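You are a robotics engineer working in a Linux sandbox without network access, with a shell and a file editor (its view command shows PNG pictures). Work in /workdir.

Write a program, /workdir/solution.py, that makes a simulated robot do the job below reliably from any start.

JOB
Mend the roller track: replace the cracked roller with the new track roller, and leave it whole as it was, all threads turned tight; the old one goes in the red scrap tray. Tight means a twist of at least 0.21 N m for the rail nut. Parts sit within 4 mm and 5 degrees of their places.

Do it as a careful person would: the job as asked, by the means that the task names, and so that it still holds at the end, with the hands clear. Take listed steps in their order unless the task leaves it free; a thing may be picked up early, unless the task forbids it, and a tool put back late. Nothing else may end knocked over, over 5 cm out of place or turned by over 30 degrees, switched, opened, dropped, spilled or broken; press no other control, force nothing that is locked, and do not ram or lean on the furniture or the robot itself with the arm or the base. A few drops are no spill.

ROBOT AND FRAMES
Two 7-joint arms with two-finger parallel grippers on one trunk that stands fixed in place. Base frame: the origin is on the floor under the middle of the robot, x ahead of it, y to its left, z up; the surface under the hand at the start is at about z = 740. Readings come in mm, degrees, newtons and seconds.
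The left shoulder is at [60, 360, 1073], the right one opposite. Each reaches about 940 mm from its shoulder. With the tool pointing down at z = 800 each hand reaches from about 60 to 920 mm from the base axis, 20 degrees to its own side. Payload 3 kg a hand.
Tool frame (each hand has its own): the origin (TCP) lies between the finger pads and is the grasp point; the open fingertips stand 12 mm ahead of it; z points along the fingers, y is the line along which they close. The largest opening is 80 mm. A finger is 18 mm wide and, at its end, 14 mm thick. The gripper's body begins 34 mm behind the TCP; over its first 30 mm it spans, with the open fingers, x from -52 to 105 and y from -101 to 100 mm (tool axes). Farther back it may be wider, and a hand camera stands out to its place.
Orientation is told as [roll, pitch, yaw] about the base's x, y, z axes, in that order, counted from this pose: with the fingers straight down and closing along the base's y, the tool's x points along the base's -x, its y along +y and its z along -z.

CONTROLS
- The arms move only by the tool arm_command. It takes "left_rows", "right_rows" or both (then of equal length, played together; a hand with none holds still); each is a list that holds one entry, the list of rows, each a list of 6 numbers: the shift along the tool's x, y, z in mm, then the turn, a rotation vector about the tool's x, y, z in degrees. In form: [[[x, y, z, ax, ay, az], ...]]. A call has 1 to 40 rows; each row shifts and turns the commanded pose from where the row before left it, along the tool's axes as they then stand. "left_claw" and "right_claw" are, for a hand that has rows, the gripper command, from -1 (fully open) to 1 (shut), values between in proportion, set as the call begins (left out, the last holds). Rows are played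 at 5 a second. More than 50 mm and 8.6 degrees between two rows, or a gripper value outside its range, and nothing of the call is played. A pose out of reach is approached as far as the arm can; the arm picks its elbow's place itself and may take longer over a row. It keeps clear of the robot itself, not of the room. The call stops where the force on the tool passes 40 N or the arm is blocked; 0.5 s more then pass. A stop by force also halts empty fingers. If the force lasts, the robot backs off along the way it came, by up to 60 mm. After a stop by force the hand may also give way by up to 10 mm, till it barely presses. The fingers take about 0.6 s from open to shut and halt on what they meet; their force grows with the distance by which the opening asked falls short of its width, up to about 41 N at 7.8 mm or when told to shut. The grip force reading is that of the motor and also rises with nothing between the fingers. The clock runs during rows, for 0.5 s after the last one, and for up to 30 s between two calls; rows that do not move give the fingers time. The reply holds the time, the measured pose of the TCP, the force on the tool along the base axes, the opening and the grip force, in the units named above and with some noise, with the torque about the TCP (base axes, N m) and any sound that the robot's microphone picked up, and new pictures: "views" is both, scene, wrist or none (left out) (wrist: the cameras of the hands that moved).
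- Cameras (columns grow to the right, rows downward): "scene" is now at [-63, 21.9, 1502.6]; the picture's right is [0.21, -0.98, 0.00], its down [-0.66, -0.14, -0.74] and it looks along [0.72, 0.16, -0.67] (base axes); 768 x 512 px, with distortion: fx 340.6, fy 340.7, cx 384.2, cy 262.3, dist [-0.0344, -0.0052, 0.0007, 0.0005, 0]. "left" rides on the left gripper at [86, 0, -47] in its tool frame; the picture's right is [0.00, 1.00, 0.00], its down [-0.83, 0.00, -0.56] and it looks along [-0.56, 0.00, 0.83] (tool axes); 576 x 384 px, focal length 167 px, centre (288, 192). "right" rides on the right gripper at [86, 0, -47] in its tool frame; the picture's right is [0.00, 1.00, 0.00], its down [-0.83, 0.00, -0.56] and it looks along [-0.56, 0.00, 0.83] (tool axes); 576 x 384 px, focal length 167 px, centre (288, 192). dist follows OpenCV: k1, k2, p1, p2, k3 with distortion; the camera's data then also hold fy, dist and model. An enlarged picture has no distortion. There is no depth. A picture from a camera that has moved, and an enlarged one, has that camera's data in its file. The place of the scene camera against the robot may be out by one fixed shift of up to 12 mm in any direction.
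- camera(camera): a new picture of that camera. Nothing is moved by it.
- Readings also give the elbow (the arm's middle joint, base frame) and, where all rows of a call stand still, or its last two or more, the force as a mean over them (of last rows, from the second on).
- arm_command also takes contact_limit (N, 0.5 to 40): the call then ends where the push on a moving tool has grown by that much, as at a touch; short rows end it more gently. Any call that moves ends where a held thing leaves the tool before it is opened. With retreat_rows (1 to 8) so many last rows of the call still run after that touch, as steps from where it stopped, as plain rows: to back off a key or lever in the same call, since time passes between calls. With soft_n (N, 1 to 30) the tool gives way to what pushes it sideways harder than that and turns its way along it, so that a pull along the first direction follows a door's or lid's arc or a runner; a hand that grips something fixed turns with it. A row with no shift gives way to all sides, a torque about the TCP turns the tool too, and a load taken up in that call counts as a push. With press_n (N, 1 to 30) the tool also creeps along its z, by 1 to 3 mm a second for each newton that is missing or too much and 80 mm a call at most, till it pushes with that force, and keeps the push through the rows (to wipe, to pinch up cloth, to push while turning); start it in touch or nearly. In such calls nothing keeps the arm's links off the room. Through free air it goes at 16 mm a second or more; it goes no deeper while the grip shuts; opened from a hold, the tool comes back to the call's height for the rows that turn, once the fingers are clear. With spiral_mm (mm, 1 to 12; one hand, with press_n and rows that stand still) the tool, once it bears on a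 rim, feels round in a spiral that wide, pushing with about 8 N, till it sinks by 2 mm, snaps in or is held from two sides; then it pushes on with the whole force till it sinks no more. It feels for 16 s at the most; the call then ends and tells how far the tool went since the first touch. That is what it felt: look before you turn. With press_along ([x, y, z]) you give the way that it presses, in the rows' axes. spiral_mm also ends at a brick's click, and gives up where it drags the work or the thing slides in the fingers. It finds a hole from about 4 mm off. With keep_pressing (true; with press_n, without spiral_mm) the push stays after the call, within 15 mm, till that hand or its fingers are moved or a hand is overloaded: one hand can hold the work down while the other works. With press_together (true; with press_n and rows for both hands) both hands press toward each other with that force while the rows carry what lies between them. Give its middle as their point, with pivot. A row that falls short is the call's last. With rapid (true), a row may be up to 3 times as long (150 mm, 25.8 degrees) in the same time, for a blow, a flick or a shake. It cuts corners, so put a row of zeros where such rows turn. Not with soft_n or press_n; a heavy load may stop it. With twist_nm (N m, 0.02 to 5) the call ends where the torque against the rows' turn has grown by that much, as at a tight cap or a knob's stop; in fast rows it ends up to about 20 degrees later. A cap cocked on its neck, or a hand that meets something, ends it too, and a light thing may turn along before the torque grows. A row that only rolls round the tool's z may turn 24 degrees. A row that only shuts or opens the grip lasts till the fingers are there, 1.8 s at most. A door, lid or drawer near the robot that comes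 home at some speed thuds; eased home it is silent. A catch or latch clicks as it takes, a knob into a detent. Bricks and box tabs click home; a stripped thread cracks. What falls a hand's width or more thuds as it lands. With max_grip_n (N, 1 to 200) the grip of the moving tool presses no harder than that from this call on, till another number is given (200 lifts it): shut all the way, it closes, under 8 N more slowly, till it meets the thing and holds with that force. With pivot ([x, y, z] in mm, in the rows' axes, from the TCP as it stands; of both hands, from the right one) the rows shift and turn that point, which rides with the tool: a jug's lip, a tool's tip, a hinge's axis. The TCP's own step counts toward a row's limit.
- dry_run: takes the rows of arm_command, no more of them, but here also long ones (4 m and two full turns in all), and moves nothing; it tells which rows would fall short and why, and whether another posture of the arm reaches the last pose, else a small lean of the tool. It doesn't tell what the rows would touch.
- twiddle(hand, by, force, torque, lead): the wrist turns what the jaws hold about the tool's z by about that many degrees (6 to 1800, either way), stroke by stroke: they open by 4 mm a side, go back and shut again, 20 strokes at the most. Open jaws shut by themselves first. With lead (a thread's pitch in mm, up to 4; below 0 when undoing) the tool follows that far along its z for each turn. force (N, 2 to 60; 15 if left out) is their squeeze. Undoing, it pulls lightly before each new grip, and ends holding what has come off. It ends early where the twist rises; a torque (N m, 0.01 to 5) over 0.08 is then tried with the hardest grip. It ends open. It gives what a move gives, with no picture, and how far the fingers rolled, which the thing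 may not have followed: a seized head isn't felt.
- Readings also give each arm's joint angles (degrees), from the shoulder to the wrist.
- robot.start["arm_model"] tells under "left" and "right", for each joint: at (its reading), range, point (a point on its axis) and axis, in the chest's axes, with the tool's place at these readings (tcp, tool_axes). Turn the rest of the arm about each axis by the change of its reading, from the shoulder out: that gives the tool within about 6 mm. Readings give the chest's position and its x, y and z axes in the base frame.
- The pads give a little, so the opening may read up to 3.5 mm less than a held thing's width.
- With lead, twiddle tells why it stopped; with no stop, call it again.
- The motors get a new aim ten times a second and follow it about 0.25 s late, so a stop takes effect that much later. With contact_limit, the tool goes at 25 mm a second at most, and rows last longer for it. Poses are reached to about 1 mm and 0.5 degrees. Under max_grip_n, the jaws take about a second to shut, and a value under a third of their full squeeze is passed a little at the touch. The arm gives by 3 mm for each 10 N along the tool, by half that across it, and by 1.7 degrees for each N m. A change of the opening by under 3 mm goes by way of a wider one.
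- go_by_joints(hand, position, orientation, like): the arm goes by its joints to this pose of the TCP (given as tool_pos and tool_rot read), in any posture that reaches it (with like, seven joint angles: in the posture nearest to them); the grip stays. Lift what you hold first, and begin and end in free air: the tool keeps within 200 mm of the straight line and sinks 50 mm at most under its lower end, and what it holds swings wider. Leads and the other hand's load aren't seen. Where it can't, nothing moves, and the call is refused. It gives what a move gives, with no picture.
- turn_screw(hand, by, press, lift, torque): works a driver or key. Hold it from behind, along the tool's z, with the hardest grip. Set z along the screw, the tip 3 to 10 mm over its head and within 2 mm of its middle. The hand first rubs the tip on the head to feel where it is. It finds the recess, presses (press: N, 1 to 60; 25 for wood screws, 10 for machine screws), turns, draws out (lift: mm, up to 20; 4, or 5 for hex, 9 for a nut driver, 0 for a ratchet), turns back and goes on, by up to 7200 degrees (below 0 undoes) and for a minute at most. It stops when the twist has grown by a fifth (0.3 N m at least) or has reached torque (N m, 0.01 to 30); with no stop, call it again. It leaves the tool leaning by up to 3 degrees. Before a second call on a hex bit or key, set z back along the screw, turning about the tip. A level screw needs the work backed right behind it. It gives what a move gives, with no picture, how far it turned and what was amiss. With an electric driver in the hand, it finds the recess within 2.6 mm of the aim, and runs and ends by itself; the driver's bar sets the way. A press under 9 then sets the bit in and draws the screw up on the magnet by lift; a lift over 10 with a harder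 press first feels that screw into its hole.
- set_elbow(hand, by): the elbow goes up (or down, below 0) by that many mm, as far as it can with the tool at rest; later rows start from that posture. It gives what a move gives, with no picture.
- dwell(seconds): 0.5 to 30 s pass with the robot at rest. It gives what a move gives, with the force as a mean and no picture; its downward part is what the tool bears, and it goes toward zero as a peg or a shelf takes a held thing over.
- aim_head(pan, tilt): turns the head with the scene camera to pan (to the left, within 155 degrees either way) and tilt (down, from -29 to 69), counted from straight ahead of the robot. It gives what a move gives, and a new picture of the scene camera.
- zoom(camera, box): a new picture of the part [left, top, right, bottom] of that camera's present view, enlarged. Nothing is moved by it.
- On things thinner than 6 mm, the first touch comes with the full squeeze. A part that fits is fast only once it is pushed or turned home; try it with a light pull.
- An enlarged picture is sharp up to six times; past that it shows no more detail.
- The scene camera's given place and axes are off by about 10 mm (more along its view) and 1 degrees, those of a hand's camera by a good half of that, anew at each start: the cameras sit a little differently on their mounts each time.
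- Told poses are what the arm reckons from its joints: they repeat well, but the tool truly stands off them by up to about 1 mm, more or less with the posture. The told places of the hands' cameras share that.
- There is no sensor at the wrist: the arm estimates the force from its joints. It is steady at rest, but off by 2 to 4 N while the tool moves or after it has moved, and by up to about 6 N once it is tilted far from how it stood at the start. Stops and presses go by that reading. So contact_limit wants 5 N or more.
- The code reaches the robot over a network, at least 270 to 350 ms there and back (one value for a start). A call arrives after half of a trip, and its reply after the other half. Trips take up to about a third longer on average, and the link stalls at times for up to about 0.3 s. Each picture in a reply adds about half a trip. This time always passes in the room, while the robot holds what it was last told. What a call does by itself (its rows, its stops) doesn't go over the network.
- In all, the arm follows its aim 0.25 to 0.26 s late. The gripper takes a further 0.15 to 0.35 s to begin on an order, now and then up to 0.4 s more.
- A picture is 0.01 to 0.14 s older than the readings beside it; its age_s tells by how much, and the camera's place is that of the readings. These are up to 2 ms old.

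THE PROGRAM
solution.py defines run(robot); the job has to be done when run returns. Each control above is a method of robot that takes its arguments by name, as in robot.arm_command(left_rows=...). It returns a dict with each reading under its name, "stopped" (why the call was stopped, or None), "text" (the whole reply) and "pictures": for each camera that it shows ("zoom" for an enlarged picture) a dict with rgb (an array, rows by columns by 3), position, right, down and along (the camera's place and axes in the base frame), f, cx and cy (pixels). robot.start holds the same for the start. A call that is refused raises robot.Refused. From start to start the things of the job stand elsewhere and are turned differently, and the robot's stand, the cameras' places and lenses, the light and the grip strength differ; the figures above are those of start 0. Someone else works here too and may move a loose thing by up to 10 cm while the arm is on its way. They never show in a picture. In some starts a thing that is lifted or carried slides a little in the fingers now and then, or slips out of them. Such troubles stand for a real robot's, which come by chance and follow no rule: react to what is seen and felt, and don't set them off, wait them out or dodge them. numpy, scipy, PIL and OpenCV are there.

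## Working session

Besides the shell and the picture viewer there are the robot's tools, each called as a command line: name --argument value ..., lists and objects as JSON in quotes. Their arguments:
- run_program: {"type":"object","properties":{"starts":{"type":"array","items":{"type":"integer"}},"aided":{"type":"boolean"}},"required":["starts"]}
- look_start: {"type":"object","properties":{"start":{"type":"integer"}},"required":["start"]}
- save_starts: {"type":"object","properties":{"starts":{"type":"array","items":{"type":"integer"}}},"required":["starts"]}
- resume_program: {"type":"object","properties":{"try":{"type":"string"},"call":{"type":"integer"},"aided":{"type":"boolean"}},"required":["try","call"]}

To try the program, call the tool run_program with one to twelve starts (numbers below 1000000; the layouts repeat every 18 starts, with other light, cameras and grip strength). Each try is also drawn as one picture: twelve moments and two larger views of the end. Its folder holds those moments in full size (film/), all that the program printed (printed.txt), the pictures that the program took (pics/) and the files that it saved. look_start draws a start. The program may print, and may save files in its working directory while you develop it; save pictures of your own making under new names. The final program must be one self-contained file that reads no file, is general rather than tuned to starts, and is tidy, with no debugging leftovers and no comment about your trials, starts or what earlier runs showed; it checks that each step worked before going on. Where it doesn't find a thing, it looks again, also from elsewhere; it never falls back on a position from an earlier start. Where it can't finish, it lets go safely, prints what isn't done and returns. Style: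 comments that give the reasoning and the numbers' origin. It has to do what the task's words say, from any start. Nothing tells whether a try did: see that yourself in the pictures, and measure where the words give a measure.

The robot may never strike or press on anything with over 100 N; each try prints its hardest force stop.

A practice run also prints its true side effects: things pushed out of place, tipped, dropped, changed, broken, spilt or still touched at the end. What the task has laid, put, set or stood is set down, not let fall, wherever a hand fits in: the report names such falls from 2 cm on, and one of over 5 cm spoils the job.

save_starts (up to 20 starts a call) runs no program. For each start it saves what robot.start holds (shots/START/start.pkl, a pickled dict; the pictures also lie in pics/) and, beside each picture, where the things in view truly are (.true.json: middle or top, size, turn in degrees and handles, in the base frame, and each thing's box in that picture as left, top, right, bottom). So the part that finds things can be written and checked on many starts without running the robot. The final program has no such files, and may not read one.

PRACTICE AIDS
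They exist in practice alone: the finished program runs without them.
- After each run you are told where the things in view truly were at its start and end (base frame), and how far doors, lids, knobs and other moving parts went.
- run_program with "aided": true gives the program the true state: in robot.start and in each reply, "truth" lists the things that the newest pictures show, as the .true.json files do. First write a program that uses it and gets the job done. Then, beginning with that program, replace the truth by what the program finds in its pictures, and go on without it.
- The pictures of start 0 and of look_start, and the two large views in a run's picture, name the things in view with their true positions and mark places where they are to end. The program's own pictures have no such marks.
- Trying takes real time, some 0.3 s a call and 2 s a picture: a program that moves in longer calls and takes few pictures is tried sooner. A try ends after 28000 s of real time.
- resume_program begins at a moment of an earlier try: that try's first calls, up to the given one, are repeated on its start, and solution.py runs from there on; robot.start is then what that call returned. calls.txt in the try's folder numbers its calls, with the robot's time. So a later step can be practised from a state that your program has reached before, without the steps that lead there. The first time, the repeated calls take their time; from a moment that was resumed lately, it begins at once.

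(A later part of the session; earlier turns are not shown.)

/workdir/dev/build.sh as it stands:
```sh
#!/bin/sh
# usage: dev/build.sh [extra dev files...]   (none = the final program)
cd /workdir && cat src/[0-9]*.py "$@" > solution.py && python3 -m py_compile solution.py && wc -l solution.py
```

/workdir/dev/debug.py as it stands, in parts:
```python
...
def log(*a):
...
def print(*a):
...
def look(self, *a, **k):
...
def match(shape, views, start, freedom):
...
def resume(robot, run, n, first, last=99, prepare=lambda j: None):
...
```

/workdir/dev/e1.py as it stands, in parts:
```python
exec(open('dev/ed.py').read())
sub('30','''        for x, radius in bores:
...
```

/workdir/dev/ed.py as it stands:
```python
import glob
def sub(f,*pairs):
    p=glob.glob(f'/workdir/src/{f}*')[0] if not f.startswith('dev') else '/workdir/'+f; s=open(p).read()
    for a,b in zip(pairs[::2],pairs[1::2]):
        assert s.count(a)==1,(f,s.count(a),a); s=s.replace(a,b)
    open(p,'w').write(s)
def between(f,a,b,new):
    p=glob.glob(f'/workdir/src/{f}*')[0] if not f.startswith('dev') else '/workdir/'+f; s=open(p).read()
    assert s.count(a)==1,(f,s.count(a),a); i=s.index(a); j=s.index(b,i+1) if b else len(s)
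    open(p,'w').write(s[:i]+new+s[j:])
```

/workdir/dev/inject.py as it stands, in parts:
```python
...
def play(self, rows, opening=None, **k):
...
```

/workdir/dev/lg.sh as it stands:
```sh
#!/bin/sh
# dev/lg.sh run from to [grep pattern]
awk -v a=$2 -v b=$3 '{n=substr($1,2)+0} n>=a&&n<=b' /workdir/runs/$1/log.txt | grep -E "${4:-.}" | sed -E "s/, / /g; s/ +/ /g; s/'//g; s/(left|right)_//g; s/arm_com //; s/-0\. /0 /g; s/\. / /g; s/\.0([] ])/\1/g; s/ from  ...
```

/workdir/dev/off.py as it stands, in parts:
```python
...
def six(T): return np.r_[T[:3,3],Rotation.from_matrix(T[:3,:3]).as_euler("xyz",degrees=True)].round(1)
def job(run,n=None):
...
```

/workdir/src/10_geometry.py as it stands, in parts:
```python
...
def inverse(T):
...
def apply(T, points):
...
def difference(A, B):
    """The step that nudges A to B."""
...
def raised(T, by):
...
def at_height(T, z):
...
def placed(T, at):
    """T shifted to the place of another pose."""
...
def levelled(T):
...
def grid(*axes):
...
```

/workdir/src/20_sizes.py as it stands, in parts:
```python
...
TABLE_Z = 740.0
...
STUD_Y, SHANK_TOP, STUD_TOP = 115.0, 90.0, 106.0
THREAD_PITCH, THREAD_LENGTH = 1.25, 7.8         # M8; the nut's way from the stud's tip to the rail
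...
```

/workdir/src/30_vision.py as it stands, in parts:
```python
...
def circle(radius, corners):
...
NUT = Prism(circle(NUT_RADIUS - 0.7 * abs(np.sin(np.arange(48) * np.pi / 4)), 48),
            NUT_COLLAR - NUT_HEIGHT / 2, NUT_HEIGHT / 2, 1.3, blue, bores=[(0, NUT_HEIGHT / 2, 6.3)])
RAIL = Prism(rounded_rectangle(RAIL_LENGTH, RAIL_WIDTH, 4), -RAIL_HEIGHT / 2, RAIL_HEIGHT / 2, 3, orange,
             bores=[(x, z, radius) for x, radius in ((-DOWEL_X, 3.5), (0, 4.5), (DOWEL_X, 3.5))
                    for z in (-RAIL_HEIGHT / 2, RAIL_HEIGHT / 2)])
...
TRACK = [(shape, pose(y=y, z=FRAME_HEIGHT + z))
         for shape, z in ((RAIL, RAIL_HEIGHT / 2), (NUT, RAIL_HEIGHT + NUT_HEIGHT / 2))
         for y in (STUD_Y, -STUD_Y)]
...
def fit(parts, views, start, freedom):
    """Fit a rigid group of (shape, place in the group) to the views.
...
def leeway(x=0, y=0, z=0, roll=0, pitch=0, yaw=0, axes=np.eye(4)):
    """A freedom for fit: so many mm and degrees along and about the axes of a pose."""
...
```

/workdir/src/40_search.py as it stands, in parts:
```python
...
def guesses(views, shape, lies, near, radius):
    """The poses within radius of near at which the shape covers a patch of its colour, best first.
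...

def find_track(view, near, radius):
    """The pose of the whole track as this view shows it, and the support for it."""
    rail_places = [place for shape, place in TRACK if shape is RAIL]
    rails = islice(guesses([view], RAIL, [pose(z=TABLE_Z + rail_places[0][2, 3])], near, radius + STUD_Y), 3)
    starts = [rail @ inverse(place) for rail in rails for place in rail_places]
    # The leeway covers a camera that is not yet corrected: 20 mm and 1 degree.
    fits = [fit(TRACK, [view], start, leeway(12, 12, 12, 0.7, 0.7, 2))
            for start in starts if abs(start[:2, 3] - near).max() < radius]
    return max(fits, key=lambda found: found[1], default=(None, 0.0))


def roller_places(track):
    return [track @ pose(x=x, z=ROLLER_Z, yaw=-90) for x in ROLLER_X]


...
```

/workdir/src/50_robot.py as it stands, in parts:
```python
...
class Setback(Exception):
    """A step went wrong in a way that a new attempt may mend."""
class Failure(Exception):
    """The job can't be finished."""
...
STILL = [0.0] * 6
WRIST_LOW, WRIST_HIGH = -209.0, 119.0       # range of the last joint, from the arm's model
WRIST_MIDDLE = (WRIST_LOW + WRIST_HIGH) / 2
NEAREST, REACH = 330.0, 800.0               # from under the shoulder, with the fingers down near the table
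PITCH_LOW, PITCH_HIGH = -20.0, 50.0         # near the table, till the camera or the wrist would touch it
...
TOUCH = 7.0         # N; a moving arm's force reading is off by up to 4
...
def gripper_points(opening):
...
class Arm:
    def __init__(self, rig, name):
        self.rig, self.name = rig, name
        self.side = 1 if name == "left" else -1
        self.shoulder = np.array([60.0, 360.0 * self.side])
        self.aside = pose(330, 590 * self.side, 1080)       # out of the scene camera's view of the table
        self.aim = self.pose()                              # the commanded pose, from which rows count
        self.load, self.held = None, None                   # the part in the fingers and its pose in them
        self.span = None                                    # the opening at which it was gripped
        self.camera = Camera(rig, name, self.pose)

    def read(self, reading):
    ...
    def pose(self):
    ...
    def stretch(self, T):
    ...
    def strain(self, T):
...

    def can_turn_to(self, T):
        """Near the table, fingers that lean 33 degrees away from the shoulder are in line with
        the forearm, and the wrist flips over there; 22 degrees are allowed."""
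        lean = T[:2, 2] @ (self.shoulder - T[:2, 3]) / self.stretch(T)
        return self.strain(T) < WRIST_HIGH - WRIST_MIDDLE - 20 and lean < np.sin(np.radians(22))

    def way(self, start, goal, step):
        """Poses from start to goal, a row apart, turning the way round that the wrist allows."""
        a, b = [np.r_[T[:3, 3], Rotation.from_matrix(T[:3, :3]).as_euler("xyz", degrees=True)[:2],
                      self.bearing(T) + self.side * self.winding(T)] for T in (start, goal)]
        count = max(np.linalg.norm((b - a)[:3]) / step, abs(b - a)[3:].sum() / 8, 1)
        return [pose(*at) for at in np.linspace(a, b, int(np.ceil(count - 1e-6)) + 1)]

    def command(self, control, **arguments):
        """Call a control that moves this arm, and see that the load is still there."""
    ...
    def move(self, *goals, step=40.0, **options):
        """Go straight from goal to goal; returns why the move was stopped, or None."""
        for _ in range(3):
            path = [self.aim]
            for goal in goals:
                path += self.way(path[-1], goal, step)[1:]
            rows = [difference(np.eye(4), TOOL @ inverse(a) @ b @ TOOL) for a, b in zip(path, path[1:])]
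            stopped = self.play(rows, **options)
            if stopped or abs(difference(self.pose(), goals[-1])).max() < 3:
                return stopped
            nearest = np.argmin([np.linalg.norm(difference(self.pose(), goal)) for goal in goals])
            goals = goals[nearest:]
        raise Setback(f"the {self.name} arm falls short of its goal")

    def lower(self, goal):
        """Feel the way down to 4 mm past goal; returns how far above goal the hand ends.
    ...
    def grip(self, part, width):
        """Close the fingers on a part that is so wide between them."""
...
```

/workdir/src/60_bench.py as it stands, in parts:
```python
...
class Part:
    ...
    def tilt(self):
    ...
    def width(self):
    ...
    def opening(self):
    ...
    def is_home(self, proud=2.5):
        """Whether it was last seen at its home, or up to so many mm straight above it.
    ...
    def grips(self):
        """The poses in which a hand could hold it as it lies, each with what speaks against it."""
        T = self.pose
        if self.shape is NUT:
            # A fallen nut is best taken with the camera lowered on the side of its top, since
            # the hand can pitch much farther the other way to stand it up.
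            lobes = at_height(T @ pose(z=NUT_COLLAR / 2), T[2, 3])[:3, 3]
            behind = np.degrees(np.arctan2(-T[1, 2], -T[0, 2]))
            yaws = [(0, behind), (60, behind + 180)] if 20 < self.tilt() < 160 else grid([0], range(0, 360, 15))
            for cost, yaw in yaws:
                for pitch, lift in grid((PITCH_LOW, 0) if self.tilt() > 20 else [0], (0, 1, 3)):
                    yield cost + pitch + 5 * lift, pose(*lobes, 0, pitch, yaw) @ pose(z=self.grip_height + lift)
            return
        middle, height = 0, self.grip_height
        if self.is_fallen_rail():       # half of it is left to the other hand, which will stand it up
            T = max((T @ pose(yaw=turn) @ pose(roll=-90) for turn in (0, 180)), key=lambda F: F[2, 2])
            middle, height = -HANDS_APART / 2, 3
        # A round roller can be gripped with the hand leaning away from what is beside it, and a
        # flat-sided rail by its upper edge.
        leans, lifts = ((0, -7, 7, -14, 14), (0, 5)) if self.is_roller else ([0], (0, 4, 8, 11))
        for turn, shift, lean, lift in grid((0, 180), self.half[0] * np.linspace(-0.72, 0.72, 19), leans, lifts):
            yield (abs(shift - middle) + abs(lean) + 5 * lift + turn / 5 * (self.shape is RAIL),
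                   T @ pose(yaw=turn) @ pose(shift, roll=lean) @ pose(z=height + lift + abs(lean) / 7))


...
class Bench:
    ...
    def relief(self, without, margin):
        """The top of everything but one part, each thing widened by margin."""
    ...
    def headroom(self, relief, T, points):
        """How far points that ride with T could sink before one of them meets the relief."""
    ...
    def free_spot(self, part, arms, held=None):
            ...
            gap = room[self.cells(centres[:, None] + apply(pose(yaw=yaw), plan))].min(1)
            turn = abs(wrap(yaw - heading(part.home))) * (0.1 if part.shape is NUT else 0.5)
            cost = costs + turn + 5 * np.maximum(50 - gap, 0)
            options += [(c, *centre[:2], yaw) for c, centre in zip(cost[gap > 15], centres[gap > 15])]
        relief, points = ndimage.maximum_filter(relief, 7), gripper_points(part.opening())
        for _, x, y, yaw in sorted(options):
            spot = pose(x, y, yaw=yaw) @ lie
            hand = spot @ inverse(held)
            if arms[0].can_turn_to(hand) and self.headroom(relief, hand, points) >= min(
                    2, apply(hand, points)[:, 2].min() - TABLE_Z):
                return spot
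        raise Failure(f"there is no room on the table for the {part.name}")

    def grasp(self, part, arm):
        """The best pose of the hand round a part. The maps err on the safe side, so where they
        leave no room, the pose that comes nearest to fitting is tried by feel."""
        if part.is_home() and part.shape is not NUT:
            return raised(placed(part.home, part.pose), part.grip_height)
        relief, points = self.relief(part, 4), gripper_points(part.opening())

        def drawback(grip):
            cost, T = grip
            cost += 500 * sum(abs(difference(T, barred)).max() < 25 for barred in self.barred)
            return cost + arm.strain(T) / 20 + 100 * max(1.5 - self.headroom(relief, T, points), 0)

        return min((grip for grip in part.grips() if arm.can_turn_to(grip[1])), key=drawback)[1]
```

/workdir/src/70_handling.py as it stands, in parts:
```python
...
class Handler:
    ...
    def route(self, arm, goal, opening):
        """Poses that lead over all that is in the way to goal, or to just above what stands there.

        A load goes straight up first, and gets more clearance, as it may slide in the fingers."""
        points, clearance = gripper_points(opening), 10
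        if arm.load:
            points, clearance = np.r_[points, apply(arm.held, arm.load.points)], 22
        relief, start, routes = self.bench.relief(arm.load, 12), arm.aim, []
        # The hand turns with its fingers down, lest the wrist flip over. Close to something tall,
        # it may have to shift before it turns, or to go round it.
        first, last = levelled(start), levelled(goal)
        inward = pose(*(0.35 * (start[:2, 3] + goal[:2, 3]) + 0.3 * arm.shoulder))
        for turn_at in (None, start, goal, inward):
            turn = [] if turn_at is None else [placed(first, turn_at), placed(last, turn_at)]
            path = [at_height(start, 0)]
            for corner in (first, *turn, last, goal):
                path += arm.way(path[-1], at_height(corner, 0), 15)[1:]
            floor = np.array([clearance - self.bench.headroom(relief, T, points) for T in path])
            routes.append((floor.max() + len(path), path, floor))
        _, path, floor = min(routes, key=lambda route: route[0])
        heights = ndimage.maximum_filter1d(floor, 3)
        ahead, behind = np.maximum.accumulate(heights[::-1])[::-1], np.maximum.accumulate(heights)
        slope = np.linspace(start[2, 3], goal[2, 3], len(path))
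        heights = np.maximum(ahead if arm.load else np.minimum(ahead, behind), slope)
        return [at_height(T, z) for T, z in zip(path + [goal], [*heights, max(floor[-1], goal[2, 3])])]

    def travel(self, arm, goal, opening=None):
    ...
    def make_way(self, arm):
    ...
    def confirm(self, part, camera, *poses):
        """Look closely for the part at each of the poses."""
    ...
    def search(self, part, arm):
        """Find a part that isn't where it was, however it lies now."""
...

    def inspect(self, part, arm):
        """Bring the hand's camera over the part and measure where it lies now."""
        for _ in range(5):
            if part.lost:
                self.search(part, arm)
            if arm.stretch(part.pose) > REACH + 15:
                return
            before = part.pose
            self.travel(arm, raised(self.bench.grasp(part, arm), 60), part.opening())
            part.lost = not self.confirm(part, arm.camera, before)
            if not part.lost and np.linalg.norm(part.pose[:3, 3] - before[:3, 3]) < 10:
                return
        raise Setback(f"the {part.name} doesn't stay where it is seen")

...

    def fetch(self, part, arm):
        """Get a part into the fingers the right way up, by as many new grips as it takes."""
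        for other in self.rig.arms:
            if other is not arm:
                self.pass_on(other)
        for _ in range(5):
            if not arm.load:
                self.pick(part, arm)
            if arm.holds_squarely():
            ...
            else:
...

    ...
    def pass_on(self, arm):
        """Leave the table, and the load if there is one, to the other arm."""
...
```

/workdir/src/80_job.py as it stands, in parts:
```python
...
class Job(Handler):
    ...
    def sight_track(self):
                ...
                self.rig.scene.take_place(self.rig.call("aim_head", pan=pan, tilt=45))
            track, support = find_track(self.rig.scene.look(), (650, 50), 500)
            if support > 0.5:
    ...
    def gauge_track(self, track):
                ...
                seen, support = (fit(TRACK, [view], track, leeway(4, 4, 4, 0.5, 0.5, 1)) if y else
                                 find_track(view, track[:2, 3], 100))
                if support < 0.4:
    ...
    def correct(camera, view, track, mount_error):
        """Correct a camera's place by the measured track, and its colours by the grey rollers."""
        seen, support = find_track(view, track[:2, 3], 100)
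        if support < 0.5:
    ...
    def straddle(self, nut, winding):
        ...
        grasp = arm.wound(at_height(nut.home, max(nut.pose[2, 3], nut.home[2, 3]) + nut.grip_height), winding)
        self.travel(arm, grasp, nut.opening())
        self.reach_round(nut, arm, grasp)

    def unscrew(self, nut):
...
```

View /workdir/dev/v.png

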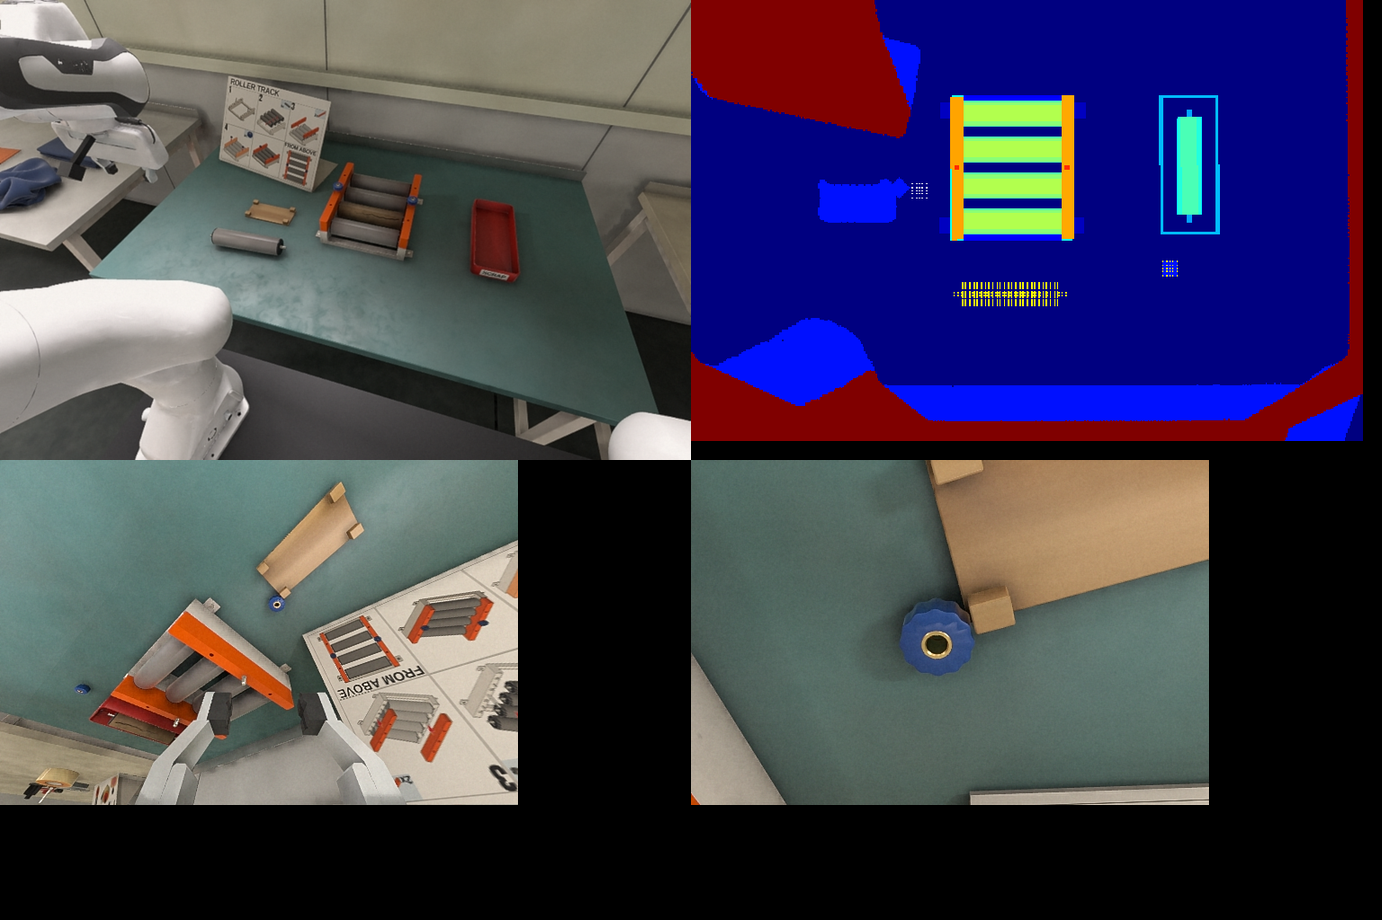

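```bash
cd /workdir && cat > dev/t1.py <<'E'
exec(open('dev/off.py').read())
import re
R=[]
for f in sorted(glob.glob('runs/02[4-9]*/log.txt')+glob.glob('runs/03*/log.txt')):
    for l in open(f):
        m=re.match(r'\[(\d+) \d+\] ([lr]) .*?\} (\[.*?\]) (\[.*?\]) .* j (\[.*?\])',l)
        if m:
            T=pose(*eval(m[3]),*eval(m[4])); S=[60,360 if m[2]=='l' else -360,1073]
            x,y,z=apply(inverse(T),S); h=np.hypot(x,y)-88; d=np.hypot(h,z-207)
            b=np.degrees(np.arccos(min((d*d+392.8**2-326.6**2)/(2*d*392.8),1)))
            est=90-np.degrees(np.arctan2(z-207,h))-b-12.1
            R.append((est,eval(m[5]),f[5:16],m[1],m[2],six(T),round(np.linalg.norm(T[:2,3]-S[:2])),d))
e=np.array([r[1][1]-r[0] for r in R]); print(len(R),np.percentile(e,[0,1,10,50,90,99,100]),max(r[-1] for r in R))
seen=set()
for r in sorted(R,key=lambda r:r[0]):
    if r[0]<10 and (r[2],int(r[3])//15) not in seen: seen.add((r[2],int(r[3])//15)); print(round(r[0]),*r[1:-1])
E
python3 dev/t1.py
```

```text
4286 [-51.57 -46.2   -0.24   0.58   6.16  17.16  33.89] 719.6768417134456
-3 [-59, 3, -20] 031_start54 184 l [531.6 199.6 773.1  14.1   0.1 -89.9] 498
4 [6, 4, -93] 031_start53 78 l [435.2 341.8 759.3  -0.2  -2.1 -90.1] 376
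6 [19, 7, 76] 031_start49 287 l [444.1 361.5 770.5  -0.1  -0.3  90.2] 384
7 [78, 33, -22] 029_start35 376 l [ 394.5    2.1 1002.3  -45.3    0.1    0.1] 490
7 [80, 36, -23] 031_start59 271 l [ 395.7    2.  1001.6  -45.1   -0.1    0. ] 491
7 [15, 7, 79] 031_start49 110 l [444.3 362.8 773.3   0.   -0.6  89.9] 384
7 [4, 7, -6] 031_start55 60 l [506.8 379.4 758.9  -0.2  -2.6   0.1] 447
7 [77, 33, -21] 029_start35 369 l [ 394.4    1.9 1002.6  -44.9    0.2    0.1] 490
7 [3, 7, -90] 031_start53 74 l [434.7 341.7 781.2  -0.1  -0.6 -90.1] 375
7 [78, 36, -22] 029_start35 306 l [ 395.9    5.5 1005.3  -45.2    0.     0.2] 488
7 [78, 35, -22] 031_start57 319 l [ 395.5    1.3 1002.   -44.7    0.1   -0.2] 491
7 [78, 36, -22] 029_start35 299 l [ 396.     5.7 1005.7  -45.2   -0.1    0.1] 488
7 [-11, 8, -43] 031_start59 303 l [370.5 111.5 771.    0.1  -0.1 -89.7] 398
8 [-42, 12, -34] 031_start56 164 l [426.  189.9 766.3  -0.1   0.  -89.8] 404
8 [-42, 12, -34] 031_start56 165 l [426.1 190.  766.4  -0.1   0.  -89.8] 404
8 [-19, 9, 8] 031_start56 218 l [462.3 398.2 770.6   0.   -0.1   0. ] 404
8 [-15, 9, 5] 031_start56 132 l [462.6 397.8 771.3   0.2  -0.1  -0.3] 404
9 [10, 9, -48] 031_start53 127 l [469.9 433.8 771.6   0.1  -0.4 -30. ] 416
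9 [-21, 10, -45] 031_start57 241 l [426.4 153.8 765.   -0.    0.1 -89.7] 420
9 [-80, 41, 10] 031_start57 337 r [345.6 -48.  770.1   0.1  -0.6  90.1] 423
10 [-12, 10, 55] 031_start56 62 l [507.7 479.5 758.6   0.3  -3.   59.8] 463
```

```bash
cd /workdir && mkdir -p bak && cp -r src bak/src_031 && cat > dev/t2.py <<'E'
exec(open('dev/ed.py').read())
# --- the expected pose is a start too
between('40','def find_track','def roller_places','''def find_track(view, expected, radius):
    """The pose of the whole track as this view shows it, and the support for it."""
    near, rail_places = expected[:2, 3], [place for shape, place in TRACK if shape is RAIL]
    rails = guesses([view], RAIL, [pose(z=TABLE_Z + rail_places[0][2, 3])], near, radius + STUD_Y)
    starts = [expected] + [rail @ inverse(place) for rail in islice(rails, 3) for place in rail_places]
    # The leeway covers a camera that is not yet corrected: 20 mm and 1 degree.
    fits = [fit(TRACK, [view], start, leeway(12, 12, 12, 0.7, 0.7, 2))
            for start in starts if abs(start[:2, 3] - near).max() < radius]
    return max(fits, key=lambda found: found[1])


''')
sub('80','find_track(self.rig.scene.look(), (650, 50), 500)','find_track(self.rig.scene.look(), pose(600, 0, TABLE_Z), 550)',
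 'find_track(view, track[:2, 3], 100))','find_track(view, track, 100))',
 'seen, support = find_track(view, track[:2, 3], 100)','seen, support = find_track(view, track, 100)',
 '''        self.travel(arm, grasp, nut.opening())
        self.reach_round(nut, arm, grasp)
''','''        self.reach_round(nut, arm, grasp)
''')
# --- reach and wrist
sub('50','WRIST_LOW, WRIST_HIGH = -209.0, 119.0       # range of the last joint, from the arm\'s model\n',
'''# From the arm's model:
SHOULDER = np.array([60.0, 360.0, 1073.0])
UPPER_ARM, FOREARM = 326.6, 392.8
FOREARM_CRANK = 12.1                        # between its axis and the line from elbow to wrist
WRIST_ASIDE, WRIST_ABOVE = 88.0, 207.0      # from the TCP, in the hand's frame
WRIST_LOW, WRIST_HIGH = -209.0, 119.0       # range of the last joint
''','self.shoulder = np.array([60.0, 360.0 * self.side])','self.shoulder = SHOULDER[:2] * (1, self.side)')
between('50','    def can_turn_to','    def way','''    def can_turn_to(self, T):
        return self.strain(T) < WRIST_HIGH - WRIST_MIDDLE - 20

    def shortfall(self, T):
        """How far a pose is beyond the arm: the mm that it lacks in length (with 8 in reserve), or
        the degrees by which the hand is too nearly in line with the forearm, where the wrist flips."""
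        x, y, z = apply(inverse(T), [*self.shoulder, SHOULDER[2]])
        out, up = np.hypot(x, y) - WRIST_ASIDE, z - WRIST_ABOVE
        span = np.hypot(out, up)
        at_wrist = np.arccos(min((span ** 2 + FOREARM ** 2 - UPPER_ARM ** 2) / (2 * span * FOREARM), 1))
        bend = 90 - FOREARM_CRANK - np.degrees(np.arctan2(up, out) + at_wrist)
        return max(span + 8 - FOREARM - UPPER_ARM, 4 - bend, 0)

''')
sub('60','''            if arms[0].can_turn_to(hand) and self.headroom(relief, hand, points) >= min(
                    2, apply(hand, points)[:, 2].min() - TABLE_Z):
                return spot
''','''            if arms[0].can_turn_to(hand) and not arms[0].shortfall(hand):
                if self.headroom(relief, hand, points) >= min(2, apply(hand, points)[:, 2].min() - TABLE_Z):
                    return spot
''',
'''                for pitch, lift in grid((PITCH_LOW, 0) if self.tilt() > 20 else [0], (0, 1, 3)):
                    yield cost + pitch + 5 * lift, pose(*lobes, 0, pitch, yaw) @ pose(z=self.grip_height + lift)
''','''                for pitch, lift in grid((PITCH_LOW, 0, 25, 45), (0, 1, 3, 5)):
                    yield (cost + 5 * lift + (pitch if self.tilt() > 20 else 3 * abs(pitch)),
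                           pose(*lobes, 0, pitch, yaw) @ pose(z=self.grip_height + lift))
''','(0, -7, 7, -14, 14), (0, 5)','range(-21, 22, 7), (0, 5)')
between('60','    def grasp',None,'''    def choose(self, options, part, arm, opening):
        """The best of some (cost, pose of the hand at a part), and the mm of room that it lacks.

        The maps are good to about 4 mm, so coming that near to something counts for a little."""
        plain, wide, points = self.relief(part, 0), self.relief(part, 4), gripper_points(opening)

        def lack(T):
            return (max(1.5 - self.headroom(plain, T, points), 0)
                    + np.clip(1.5 - self.headroom(wide, T, points), 0, 3)
                    + 5 * sum(abs(difference(T, barred)).max() < 15 for barred in self.barred))

        def drawback(option):
            cost, T = option
            return cost + arm.strain(T) / 20 + 20 * arm.shortfall(T) + 100 * lack(T)

        _, best = min((option for option in options if arm.can_turn_to(option[1])), key=drawback)
        return best, lack(best)

    def grasp(self, part, arm):
        """The best pose of the hand round a part, and the room that it lacks."""
        if part.is_home() and part.shape is not NUT:
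            return raised(placed(part.home, part.pose), part.grip_height), 0.0
        return self.choose(part.grips(), part, arm, part.opening())

    def way_out(self, part, arm):
        """The shift that gives a hemmed-in part the most room, and a pose in which shut fingers
        bear on its top, as far back as they can."""
        others, everything, grips = self.relief(part, 0), self.relief(None, 0), list(part.grips())

        def drawback(shift):
            _, lack = self.choose([(cost, pose(*shift) @ T) for cost, T in grips], part, arm, part.opening())
            climb = -self.headroom(others, pose(*shift) @ part.pose, part.points)
            return lack + max(climb, 0) + np.linalg.norm(shift) / 20

        shift = min(np.r_[circle(20, 12), circle(40, 12)] @ self.track[:2, :2].T, key=drawback)
        points, touches = gripper_points(0), []
        for back in np.arange(part.width() / 2 - 7, -part.width() / 2, -7):
            for cost, T in grips:
                T = pose(*-back * shift / np.linalg.norm(shift)) @ T
                touches.append((cost - 3 * back, raised(T, -self.headroom(everything, T, points) - 3)))
        return shift, self.choose(touches, part, arm, 0)[0]
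''')
between('70','        # The hand turns with its fingers down','        _, path, floor = min','''        # The hand turns with its fingers down, lest the wrist flip over. Close to something tall or
        # at the end of its reach, it can't do so on its way, but has to pick a place for that.
        turn = [start, levelled(start), levelled(goal), goal]
        inward = pose(*(0.35 * (start[:2, 3] + goal[:2, 3]) + 0.3 * arm.shoulder))
        for corners in (turn[1:3], *[[placed(T, at) for T in turn] for at in (start, goal, inward)]):
            path = [at_height(start, 0)]
            for corner in (*corners, goal):
                path += arm.way(path[-1], at_height(corner, 0), 15)[1:]
            floor = np.array([clearance - self.bench.headroom(relief, T, points) for T in path])
            shortfall = max(arm.shortfall(at_height(T, floor.max())) for T in path)
            routes.append((floor.max() + len(path) + 20 * shortfall, path, floor))
''')
between('70','    def inspect','    def fetch','''    def nearest_arm(self, part, arm):
        """The given arm, unless the part is beyond its reach and nearer to the other one."""
        if arm.stretch(part.pose) < REACH + 15:
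            return arm
        return min(self.rig.arms, key=lambda either: either.stretch(part.pose))

    def inspect(self, part, arm):
        """Bring the hand's camera over the part and measure where it lies now."""
        for _ in range(5):
            if part.lost:
                self.search(part, arm)
            if self.nearest_arm(part, arm) is not arm:
                return
            before, (grasp, _) = part.pose, self.bench.grasp(part, arm)
            if arm.shortfall(grasp) > 15:
                raise Failure(f"the {part.name} lies out of reach")
            self.travel(arm, raised(grasp, 60), part.opening())
            part.lost = not self.confirm(part, arm.camera, before)
            if not part.lost and np.linalg.norm(part.pose[:3, 3] - before[:3, 3]) < 10:
                return
        raise Setback(f"the {part.name} doesn't stay where it is seen")

    def reach_round(self, part, arm, grasp):
        """Bring the open fingers down round a part. The maps err on the safe side, so even where
        they leave no room, this is tried by feel before the part is moved."""
        self.travel(arm, raised(grasp, 45), part.opening())
        if arm.move(grasp, step=4, contact_limit=TOUCH + 2) and arm.pose()[2, 3] > grasp[2, 3] + 3:
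            self.bench.barred.append(grasp)
            if self.bench.grasp(part, arm)[1] > 4 and not part.is_home(THREAD_LENGTH + 3):
                self.draw_out(part, arm)
            raise Setback(f"the fingers met something on their way to the {part.name}")

    def draw_out(self, part, arm):
        """Draw a part away from what it lies against, with the fingertips on its top."""
        self.bench.barred.clear()
        shift, touch = self.bench.way_out(part, arm)
        self.travel(arm, raised(touch, 30))
        arm.play([STILL], 0)
        arm.lower(raised(touch, -10))
        arm.move(pose(*1.5 * shift) @ arm.aim, step=3, press_n=TOUCH)
        arm.move(raised(arm.aim, 45), step=12)
        part.pose, part.lost = pose(*shift) @ part.pose, True

    def pick(self, part, arm):
        """Close the fingers on a part, wherever it is now. If it is too far, the other hand brings it."""
        self.inspect(part, arm)
        if (other := self.nearest_arm(part, arm)) is not arm:
            self.make_way(arm)
            self.pick(part, other)
            self.pass_on(other)
            self.inspect(part, arm)
        self.reach_round(part, arm, self.bench.grasp(part, arm)[0])
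        arm.grip(part, part.width())

''')
sub('50','if stopped or abs(difference(self.pose(), goals[-1])).max() < 3:','if stopped or "press_n" in options or abs(difference(self.pose(), goals[-1])).max() < 3:')
E
python3 dev/t2.py && cat > dev/t1.py <<'E'
exec(open('dev/off.py').read())
for run,n,get in (('031_start50',75,lambda j:j.nuts[0]),('031_start53',170,lambda j:j.cracked),('031_start54',317,lambda j:j.rails[1]),('031_start55',257,lambda j:j.new),('031_start57',397,lambda j:j.nuts[0])):
    j=job(run,n); p=get(j); a=j.rig.left; t=time.time(); g,l=j.bench.grasp(p,a)
    print(run,six(p.pose),'grasp',six(g),round(l,1),a.shortfall(g),round(time.time()-t,1))
    if l>4:
        t=time.time(); s,T=j.bench.way_out(p,a); print('   out',s,six(T),round(time.time()-t,1))
    if '55' in run:
        a.aim=pose(798,413,970,yaw=-146)
        for T in j.route(a,raised(g,60),62)[::2]: print(six(T),a.shortfall(T))
E
python3 dev/t1.py
```

```text
031_start50 [741.7 279.  799.6 -72.2  12.1  39.4] grasp [742.9 277.2 810.5   0.   25.  -54.4] 33.6 0 0.0
   out [  0.01 -20.  ] [738.6 277.3 830.8  -0.  -20.  -54.4] 0.3
031_start53 [582.3 150.  793.9  -0.    0.4 -90.6] grasp [584.2 149.9 801.7 -14.    0.4 -90.6] 14.6 0 0.1
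   out [20.   -0.01] [564.3 150.  828.7  -0.    0.4 -90.6] 2.7
031_start54 [716.5  57.3 764.2  -1.    0.2   0.5] grasp [704.7  57.6 786.2  -1.    0.2   0.5] 21.0 0 0.0
   out [-34.64 -19.99] [660.5  52.1 794.1  -1.    0.2   0.5] 1.2
031_start55 [864.2 394.4 765.    0.    0.  -80.6] grasp [864.  394.3 767.    7.    0.  -80.6] 0.0 0 0.1
[ 798.  413.  970.    0.    0. -146.] 0
[ 798.   413.   953.2    0.     0.  -146. ] 0
[ 798.   413.   936.3    0.     0.  -131.5] 0
[ 798.   413.   919.5    0.     0.  -116.9] 0
[ 798.   413.   902.7    0.     0.  -102.4] 0
[798.  413.  885.9   0.    0.  -87.8] 0
[798.  413.  869.    7.    0.  -80.6] 0
[824.4 405.5 852.2   7.    0.  -80.6] 0
[850.8 398.1 984.8   7.    0.  -80.6] 0
[864.  394.3 984.8   7.    0.  -80.6] 0
031_start57 [ 647.5  386.7  749.     0.     0.  -133. ] grasp [646.4 390.7 760.3   0.  -20.  -75. ] 6.2 0 0.1
   out [-10.01 -17.31] [640.9 375.5 767.    0.    0.  -75. ] 2.4
```

```bash
cd /workdir && cat > dev/t2.py <<'E'
exec(open('dev/ed.py').read())
between('70','        slope = np.linspace','    def travel','''        slope = np.linspace(start[2, 3], max(floor[-1], goal[2, 3]), len(path))
        heights = np.maximum(ahead if arm.load else np.minimum(ahead, behind), slope)
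        return [at_height(T, z) for T, z in zip(path + [goal], [*heights, slope[-1]])]

''')
E
python3 dev/t2.py; cat > dev/x1.py <<'E'
def run(robot):
    cases = {239: ("031_start50", 75, 1, 1), 475: ("031_start53", 170, 5, 5), 901: ("031_start54", 317, 9, 9), 767: ("031_start55", 257, 7, 7)}
    resume(robot, *cases[min(cases, key=lambda t: abs(t - robot.start["clock"]))])
E
dev/build.sh dev/debug.py dev/x1.py
```

```text
1739 solution.py
```

resume_program --try "031_start50" --call 75 --aided true

```text
start 50: the program ran to its end; ended at 1260 s after 262 calls; force stops 0; side effects: none; picture: runs/032_start50/film.png
truly, at the start (base frame, mm): track roller middle [628.0, 200.0, 785.0], turned -90.0 degrees; track roller middle [799.0, 553.0, 771.0], turned -114.0 degrees; track roller middle [778.0, 200.0, 785.0], turned -90.0 degrees; track roller middle [853.0, 200.0, 785.0], turned -90.0 degrees; guide rail middle [740.0, 315.0, 810.0], turned -90.0 degrees; guide rail middle [740.0, 85.0, 810.0], turned -90.0 degrees; rail nut middle [740.0, 315.0, 839.0], turned -90.0 degrees; rail nut middle [740.0, 85.0, 839.0], turned -90.0 degrees; cracked roller middle [703.0, 200.0, 785.0], turned -90.0 degrees; red scrap tray top [740.0, -170.0, 745.0], turned -90.0 degrees; red scrap tray middle [740.0, -170.0, 760.0], turned -90.0 degrees; roller rest middle [799.0, 554.0, 749.0], turned -114.0 degrees
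truly, at the end (base frame, mm): track roller middle [628.0, 200.0, 785.0], turned -90.0 degrees; track roller middle [799.0, 553.0, 771.0], turned -114.0 degrees; track roller middle [778.0, 201.0, 785.0], turned -90.0 degrees; track roller middle [853.0, 200.0, 785.0], turned -90.0 degrees; guide rail middle [741.0, 315.0, 810.0], turned -90.0 degrees; guide rail middle [740.0, 85.0, 810.0], turned -90.0 degrees; rail nut middle [739.0, 240.0, 755.0], turned -100.0 degrees; rail nut middle [740.0, 85.0, 839.0], turned -90.0 degrees; cracked roller middle [702.0, 200.0, 785.0], turned -90.0 degrees; red scrap tray top [740.0, -170.0, 745.0], turned -90.0 degrees; red scrap tray middle [740.0, -170.0, 760.0], turned -90.0 degrees
[90 269s] Setback: the fingers met something on their way to the left nut.
[114 369s] Setback: the fingers met something on their way to the left nut.
[138 469s] Setback: the fingers met something on their way to the left nut.
[162 559s] Setback: the fingers met something on their way to the left nut.
[337 1260s] Giving up, as the left nut is nowhere to be seen.
[337 1260s] Not done: take off the left nut.
[337 1260s] done
```

resume_program --try "031_start53" --call 170 --aided true

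```text
start 53: the program ran to its end; ended at 582 s after 44 calls; force stops 0; side effects: none; picture: runs/033_start53/film.png
truly, at the start (base frame, mm): track roller middle [528.0, 150.0, 785.0], turned -90.0 degrees; track roller middle [630.0, 477.0, 771.0], turned -54.0 degrees; track roller middle [678.0, 150.0, 785.0], turned -90.0 degrees; track roller middle [753.0, 150.0, 785.0], turned -90.0 degrees; guide rail middle [640.0, 265.0, 810.0], turned -90.0 degrees; guide rail middle [640.0, 35.0, 810.0], turned -90.0 degrees; rail nut middle [640.0, 265.0, 839.0], turned -90.0 degrees; rail nut middle [640.0, 35.0, 839.0], turned -90.0 degrees; cracked roller middle [603.0, 150.0, 785.0], turned -90.0 degrees; red scrap tray top [640.0, -220.0, 745.0], turned -90.0 degrees; red scrap tray middle [640.0, -220.0, 760.0], turned -90.0 degrees; roller rest middle [630.0, 477.0, 749.0], turned -54.0 degrees
truly, at the end (base frame, mm): track roller middle [528.0, 150.0, 785.0], turned -90.0 degrees; track roller middle [630.0, 477.0, 771.0], turned -54.0 degrees; track roller middle [678.0, 150.0, 785.0], turned -90.0 degrees; track roller middle [753.0, 150.0, 785.0], turned -90.0 degrees; guide rail middle [471.0, 433.0, 760.0], turned -120.0 degrees; guide rail middle [562.0, -79.0, 760.0], turned -90.0 degrees; rail nut middle [435.0, 342.0, 749.0], turned -40.0 degrees; rail nut middle [428.0, -177.0, 749.0], turned 63.0 degrees; cracked roller middle [373.0, 109.0, 765.0], turned -90.0 degrees; red scrap tray top [640.0, -220.0, 745.0], turned -90.0 degrees
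[183 502s] Setback: the fingers met something on their way to the cracked roller.
[214 582s] The track is mended.
[214 582s] done
```

resume_program --try "031_start54" --call 317 --aided true

```text
start 54: the program ran to its end; ended at 1101 s after 66 calls; force stops 1, the hardest at 40 N; side effects: none; picture: runs/034_start54/film.png
truly, at the start (base frame, mm): track roller middle [627.0, 200.0, 785.0], turned -90.0 degrees; track roller middle [571.0, 489.0, 771.0], turned -103.0 degrees; track roller middle [777.0, 200.0, 785.0], turned -90.0 degrees; track roller middle [852.0, 200.0, 785.0], turned -90.0 degrees; guide rail middle [740.0, 315.0, 810.0], turned -90.0 degrees; guide rail middle [740.0, 85.0, 810.0], turned -90.0 degrees; rail nut middle [740.0, 315.0, 839.0], turned -90.0 degrees; rail nut middle [740.0, 85.0, 839.0], turned -90.0 degrees; cracked roller middle [702.0, 200.0, 785.0], turned -90.0 degrees; red scrap tray top [740.0, -170.0, 745.0], turned -90.0 degrees; roller rest middle [571.0, 489.0, 749.0], turned -103.0 degrees; red scrap tray middle [740.0, -170.0, 760.0], turned -90.0 degrees
truly, at the end (base frame, mm): track roller middle [627.0, 200.0, 785.0], turned -90.0 degrees; track roller middle [703.0, 200.0, 785.0], turned -90.0 degrees; track roller middle [777.0, 200.0, 785.0], turned -90.0 degrees; track roller middle [852.0, 200.0, 785.0], turned -90.0 degrees; guide rail middle [740.0, 315.0, 810.0], turned -90.0 degrees; guide rail middle [740.0, 85.0, 810.0], turned -90.0 degrees; rail nut middle [686.0, 416.0, 749.0], turned -105.0 degrees; rail nut middle [526.0, -133.0, 749.0], turned -3.0 degrees; cracked roller middle [742.0, -170.0, 770.0], turned -180.0 degrees; red scrap tray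 top [740.0, -170.0, 745.0], turned -90.0 degrees; red scrap tray middle [740.0, -170.0, 760.0], turned -90.0 degrees
[330 923s] Setback: the fingers met something on their way to the right rail.
[352 1004s] Setback: the fingers met something on their way to the right rail.
[383 1101s] The track is mended.
[383 1101s] done
```

```bash
cd /workdir && W=150 dev/best.sh 032_start50 75 178 'cl:|press|x3|TRUE|##' | grep -v Looking; echo; W=150 dev/best.sh 033_start53 175 200 'contact_l|press|TRUE|##'; echo; W=170 dev/best.sh 034_start54 320 383 'contact_l|press|TRUE|##|stopped'
```

```text
[79 0] ## Next: take off the left nut.
[81 245] match rail nut [v081_l] 0.77 [741.4 279.2 801.8 -72.1 12.6 39.6] TRUE [742 279 798] yaw 30 tilt 70
[83 249] match rail nut [v083_l] 0.76 [741.4 279.3 802.1 -72.1 12.6 39.6] TRUE [742 279 798] yaw 30 tilt 70
[89 267] l {rows: 10 press_n: 7.0} [740.1 245.9 819.2] [0 -19.9 -54.3] [-1.1 -0.6 0.5] 0 28.3 tz 0.17 j [11 23 -60]
[90 269] ## Setback: the fingers met something on their way to the left nut.
[96 283] match rail nut [v092x3] 0.70 [ 740.9 277.5 796.8 -171.5 -4.8 -17.3] TRUE [743 278 794] yaw 18 tilt 40
[102 315] match rail nut [v098x3] 0.79 [740.1 278.6 798.4 143.1 16.6 95.6] TRUE [743 278 794] yaw 18 tilt 40
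[104 343] match rail nut [v104_l] 0.86 [742.4 277.9 796.8 -36.9 16.6 95.7] TRUE [743 278 794] yaw 18 tilt 40
[106 347] match rail nut [v106_l] 0.85 [742.3 277.9 797 -37 16.4 95.3] TRUE [743 278 794] yaw 18 tilt 40
[112 366] l {rows: 10 press_n: 7.0} [742.7 249.9 820.9] [0.2 25 -15] [0 3.5 9] 0 26.7 tz 0.06 j [-2 88 -5]
[114 369] ## Setback: the fingers met something on their way to the left nut.
[120 383] match rail nut [v116x3] 0.88 [740.4 249.9 797.1 164.8 7.7 87.1] TRUE [742 250 793] yaw 19 tilt 35
[126 416] match rail nut [v122x3] 0.87 [ 743.7 249.4 793.3 37.2 2 -105.2] TRUE [742 250 793] yaw 19 tilt 35
[128 436] match rail nut [v128_l] 1.00 [ 742.6 249.7 794.5 37.2 1.6 -104.7] TRUE [742 250 793] yaw 19 tilt 35
[130 444] match rail nut [v130_l] 0.84 [ 745.3 249.5 795.4 37.1 3 -106.4] TRUE [742 250 793] yaw 19 tilt 35
[136 466] l {rows: 10 press_n: 7.0} [745.2 229.6 823.5] [0.4 -0.1 -12.5] [-1.2 3.4 8.4] 0 28.7 tz 0.11 j [-1 45 -1]
[138 469] ## Setback: the fingers met something on their way to the left nut.
[144 482] match rail nut [v140x3] 0.85 [743.8 242.3 793.6 66.3 -0.9 -57.7] TRUE [743 242 794] yaw -36 tilt 57
[150 511] match rail nut [v146x3] 0.77 [743.7 242.1 794.2 57.9 0.8 -54.4] TRUE [743 242 794] yaw -36 tilt 57
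[152 536] match rail nut [v152_l] 0.99 [742.4 241.1 795.8 57.9 -0.8 -53.4] TRUE [743 242 794] yaw -36 tilt 57
[154 538] match rail nut [v154_l] 1.00 [742.8 241 795.8 57.9 -0.6 -53.5] TRUE [743 242 794] yaw -36 tilt 57
[160 556] l {rows: 10 press_n: 7.0} [740.3 258.6 806.2] [-0.2 -20 35.9] [-5.5 -4.1 3.2] 0 28.7 tz -0.03 j [-7 21 57]
[162 559] ## Setback: the fingers met something on their way to the left nut.

[176 481] match cracked roller [v176_l] 0.93 [582 149.8 794.1 0 0.4 -90.6] TRUE [583 150 794] yaw -91 tilt 30
[178 487] l {rows: 12 cl: 9.0} [585.6 149.4 808] [-14 0.7 -90.9] [0 -2 1.3] 61.3 0.2 tz 0.04 j [-4 49 -68]  STOP12 the force on the tool changed by as
[181 497] l {rows: 20 cl: 7.0} [563.4 150.6 830] [0.3 0.1 -90.7] [-1.5 -0.9 0.6] 0 30.7 tz -0.19 j [-9 29 -62]  STOP13 the force on the tool changed b
[182 500] l {rows: 10 press_n: 7.0} [593.6 150.4 830.7] [0 0.3 -90.6] [-2.9 -1.3 7.3] 0 30.2 tz -0.14 j [-10 32 -63]
[183 502] ## Setback: the fingers met something on their way to the cracked roller.
[183 502] ## Looking for the cracked roller.
[190 516] match cracked roller [v185x3] 0.95 [586.1 150.3 794.5 0 0.1 -90.5] TRUE [587 150 794] yaw -91 tilt 30
[196 537] match cracked roller [v192x3] 0.93 [585.9 150.4 794.2 0 0.1 -90.6] TRUE [587 150 794] yaw -91 tilt 30
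[198 542] match cracked roller [v198_l] 0.93 [586.1 150 793.8 0 0.4 -90.6] TRUE [587 150 794] yaw -91 tilt 30
[200 549] l {rows: 12 cl: 9.0} [590.4 150.1 804.2] [-14.1 0.4 -90.4] [1.8 -1.6 6.1] 62.1 0 tz -0.27 j [-3 49 -68]

[321 0] ## Next: fit the right rail.
[323 906] match guide rail [v323_l] 1.00 [716.3 57.5 764.9 -1 0.3 0.5] TRUE [717 58 764] yaw -90 tilt 0
[325 912] l {rows: 12 cl: 9.0} [680.7 57.8 803] [-0.9 0.1 0.6] [-0.3 1.5 0.3] 34.1 0 tz 0.09 j [-9 42 31]  STOP10 the force on the tool changed by as much as was asked; t
[328 920] l {rows: 20 cl: 7.0} [660.6 52.2 797] [-1 0.5 0.3] [0.3 1.3 1.1] 0 32.4 tz -0.08 j [-8 40 32]  STOP13 the force on the tool changed by as much as was asked; the
[329 922] l {rows: 20 press_n: 7.0} [654.5 48.8 797.1] [-0.8 0.1 0.4] [0.7 0 -0.7] 12.1 5 tz -0.17 j [-9 39 33]  STOP5 the force on the tool passed its limit at 40 N (the
[330 923] ## Setback: the fingers met something on their way to the right rail.
[330 923] ## Looking for the right rail.
[336 935] match guide rail [v332x3] 0.99 [715.4 56.4 764.8 -0.8 0.1 0.7] TRUE [715 57 764] yaw -89 tilt 0
[342 978] match guide rail [v338x3] 0.97 [715.3 56.5 764.3 -0.8 0.1 0.7] TRUE [715 57 764] yaw -89 tilt 0
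[344 983] match guide rail [v344_l] 1.00 [714.9 56.5 765 -0.8 0.4 0.7] TRUE [715 57 764] yaw -89 tilt 0
[346 988] l {rows: 12 cl: 9.0} [702.9 57.3 803.1] [-0.8 0.6 0.7] [0.4 0 0.5] 34.1 0 tz -0.09 j [-7 46 30]  STOP10 the force on the tool changed by as much as was asked; t
[349 996] l {rows: 20 cl: 7.0} [671.1 51.6 796.8] [-0.9 0.5 0.6] [1.2 0.9 1] 0 32.1 tz 0.04 j [-7 41 31]  STOP12 the force on the tool changed by as much as was asked; th
[350 1001] l {rows: 20 press_n: 7.0} [620.3 21.1 792.5] [-0.7 0 0.7] [5 3.3 6.8] 0 33 tz -0.12 j [-8 37 37] 
[352 1004] ## Setback: the fingers met something on their way to the right rail.
[352 1004] ## Looking for the right rail.
[358 1016] match guide rail [v354x3] 0.96 [686.8 33.9 760.9 1.3 -0.1 3.2] TRUE [687 34 760] yaw -87 tilt 0
[364 1058] match guide rail [v360x3] 0.94 [686.7 33.5 760.6 -0.1 0 3.1] TRUE [687 34 760] yaw -87 tilt 0
[366 1063] match guide rail [v366_l] 1.00 [686.5 33.5 760.2 0 0.2 3.1] TRUE [687 34 760] yaw -87 tilt 0
[368 1068] l {rows: 12 cl: 9.0} [616 29.5 782.1] [0.1 -0.1 2.8] [0 0.5 0.5] 34.1 0.1 tz 0.16 j [-7 35 38] 
[370 1078] l {rows: 33 cl: 14.0} [615.5 29.2 910.6] [0.2 0 2.8] [0.5 0.9 -3.6] 21.7 42.2 tz -0.13 j [-5 48 37] 
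[372 1079] match guide rail [v372_l] 0.97 [686.6 33.2 887.9 0.1 0.2 3.2] TRUE [686 34 888] yaw -87 tilt 0
[375 1084] match guide rail [v375_l] 0.93 [739.6 85.1 888.5 0 -0.1 0.5] TRUE [739 86 889] yaw -90 tilt 0
[377 1093] l {rows: 33 cl: 7.0} [669.4 84.4 832] [0.1 -0.4 0.2] [0.9 0.3 -0.8] 21.7 42.3 tz -0.03 j [-5 42 28]  STOP33 the force on the tool changed by as much as was ask
[379 1095] match guide rail [v379_l] 0.95 [740.3 84.7 809.8 0.1 0.4 0.4] TRUE [740 85 810] yaw -90 tilt 0
[383 1101] match guide rail [v383_l] 1.00 [740 84.6 811.1 0.1 0.4 0.4] TRUE [740 85 810] yaw -90 tilt 0
[383 1101] ## The track is mended.
[383 1101] ## done
```

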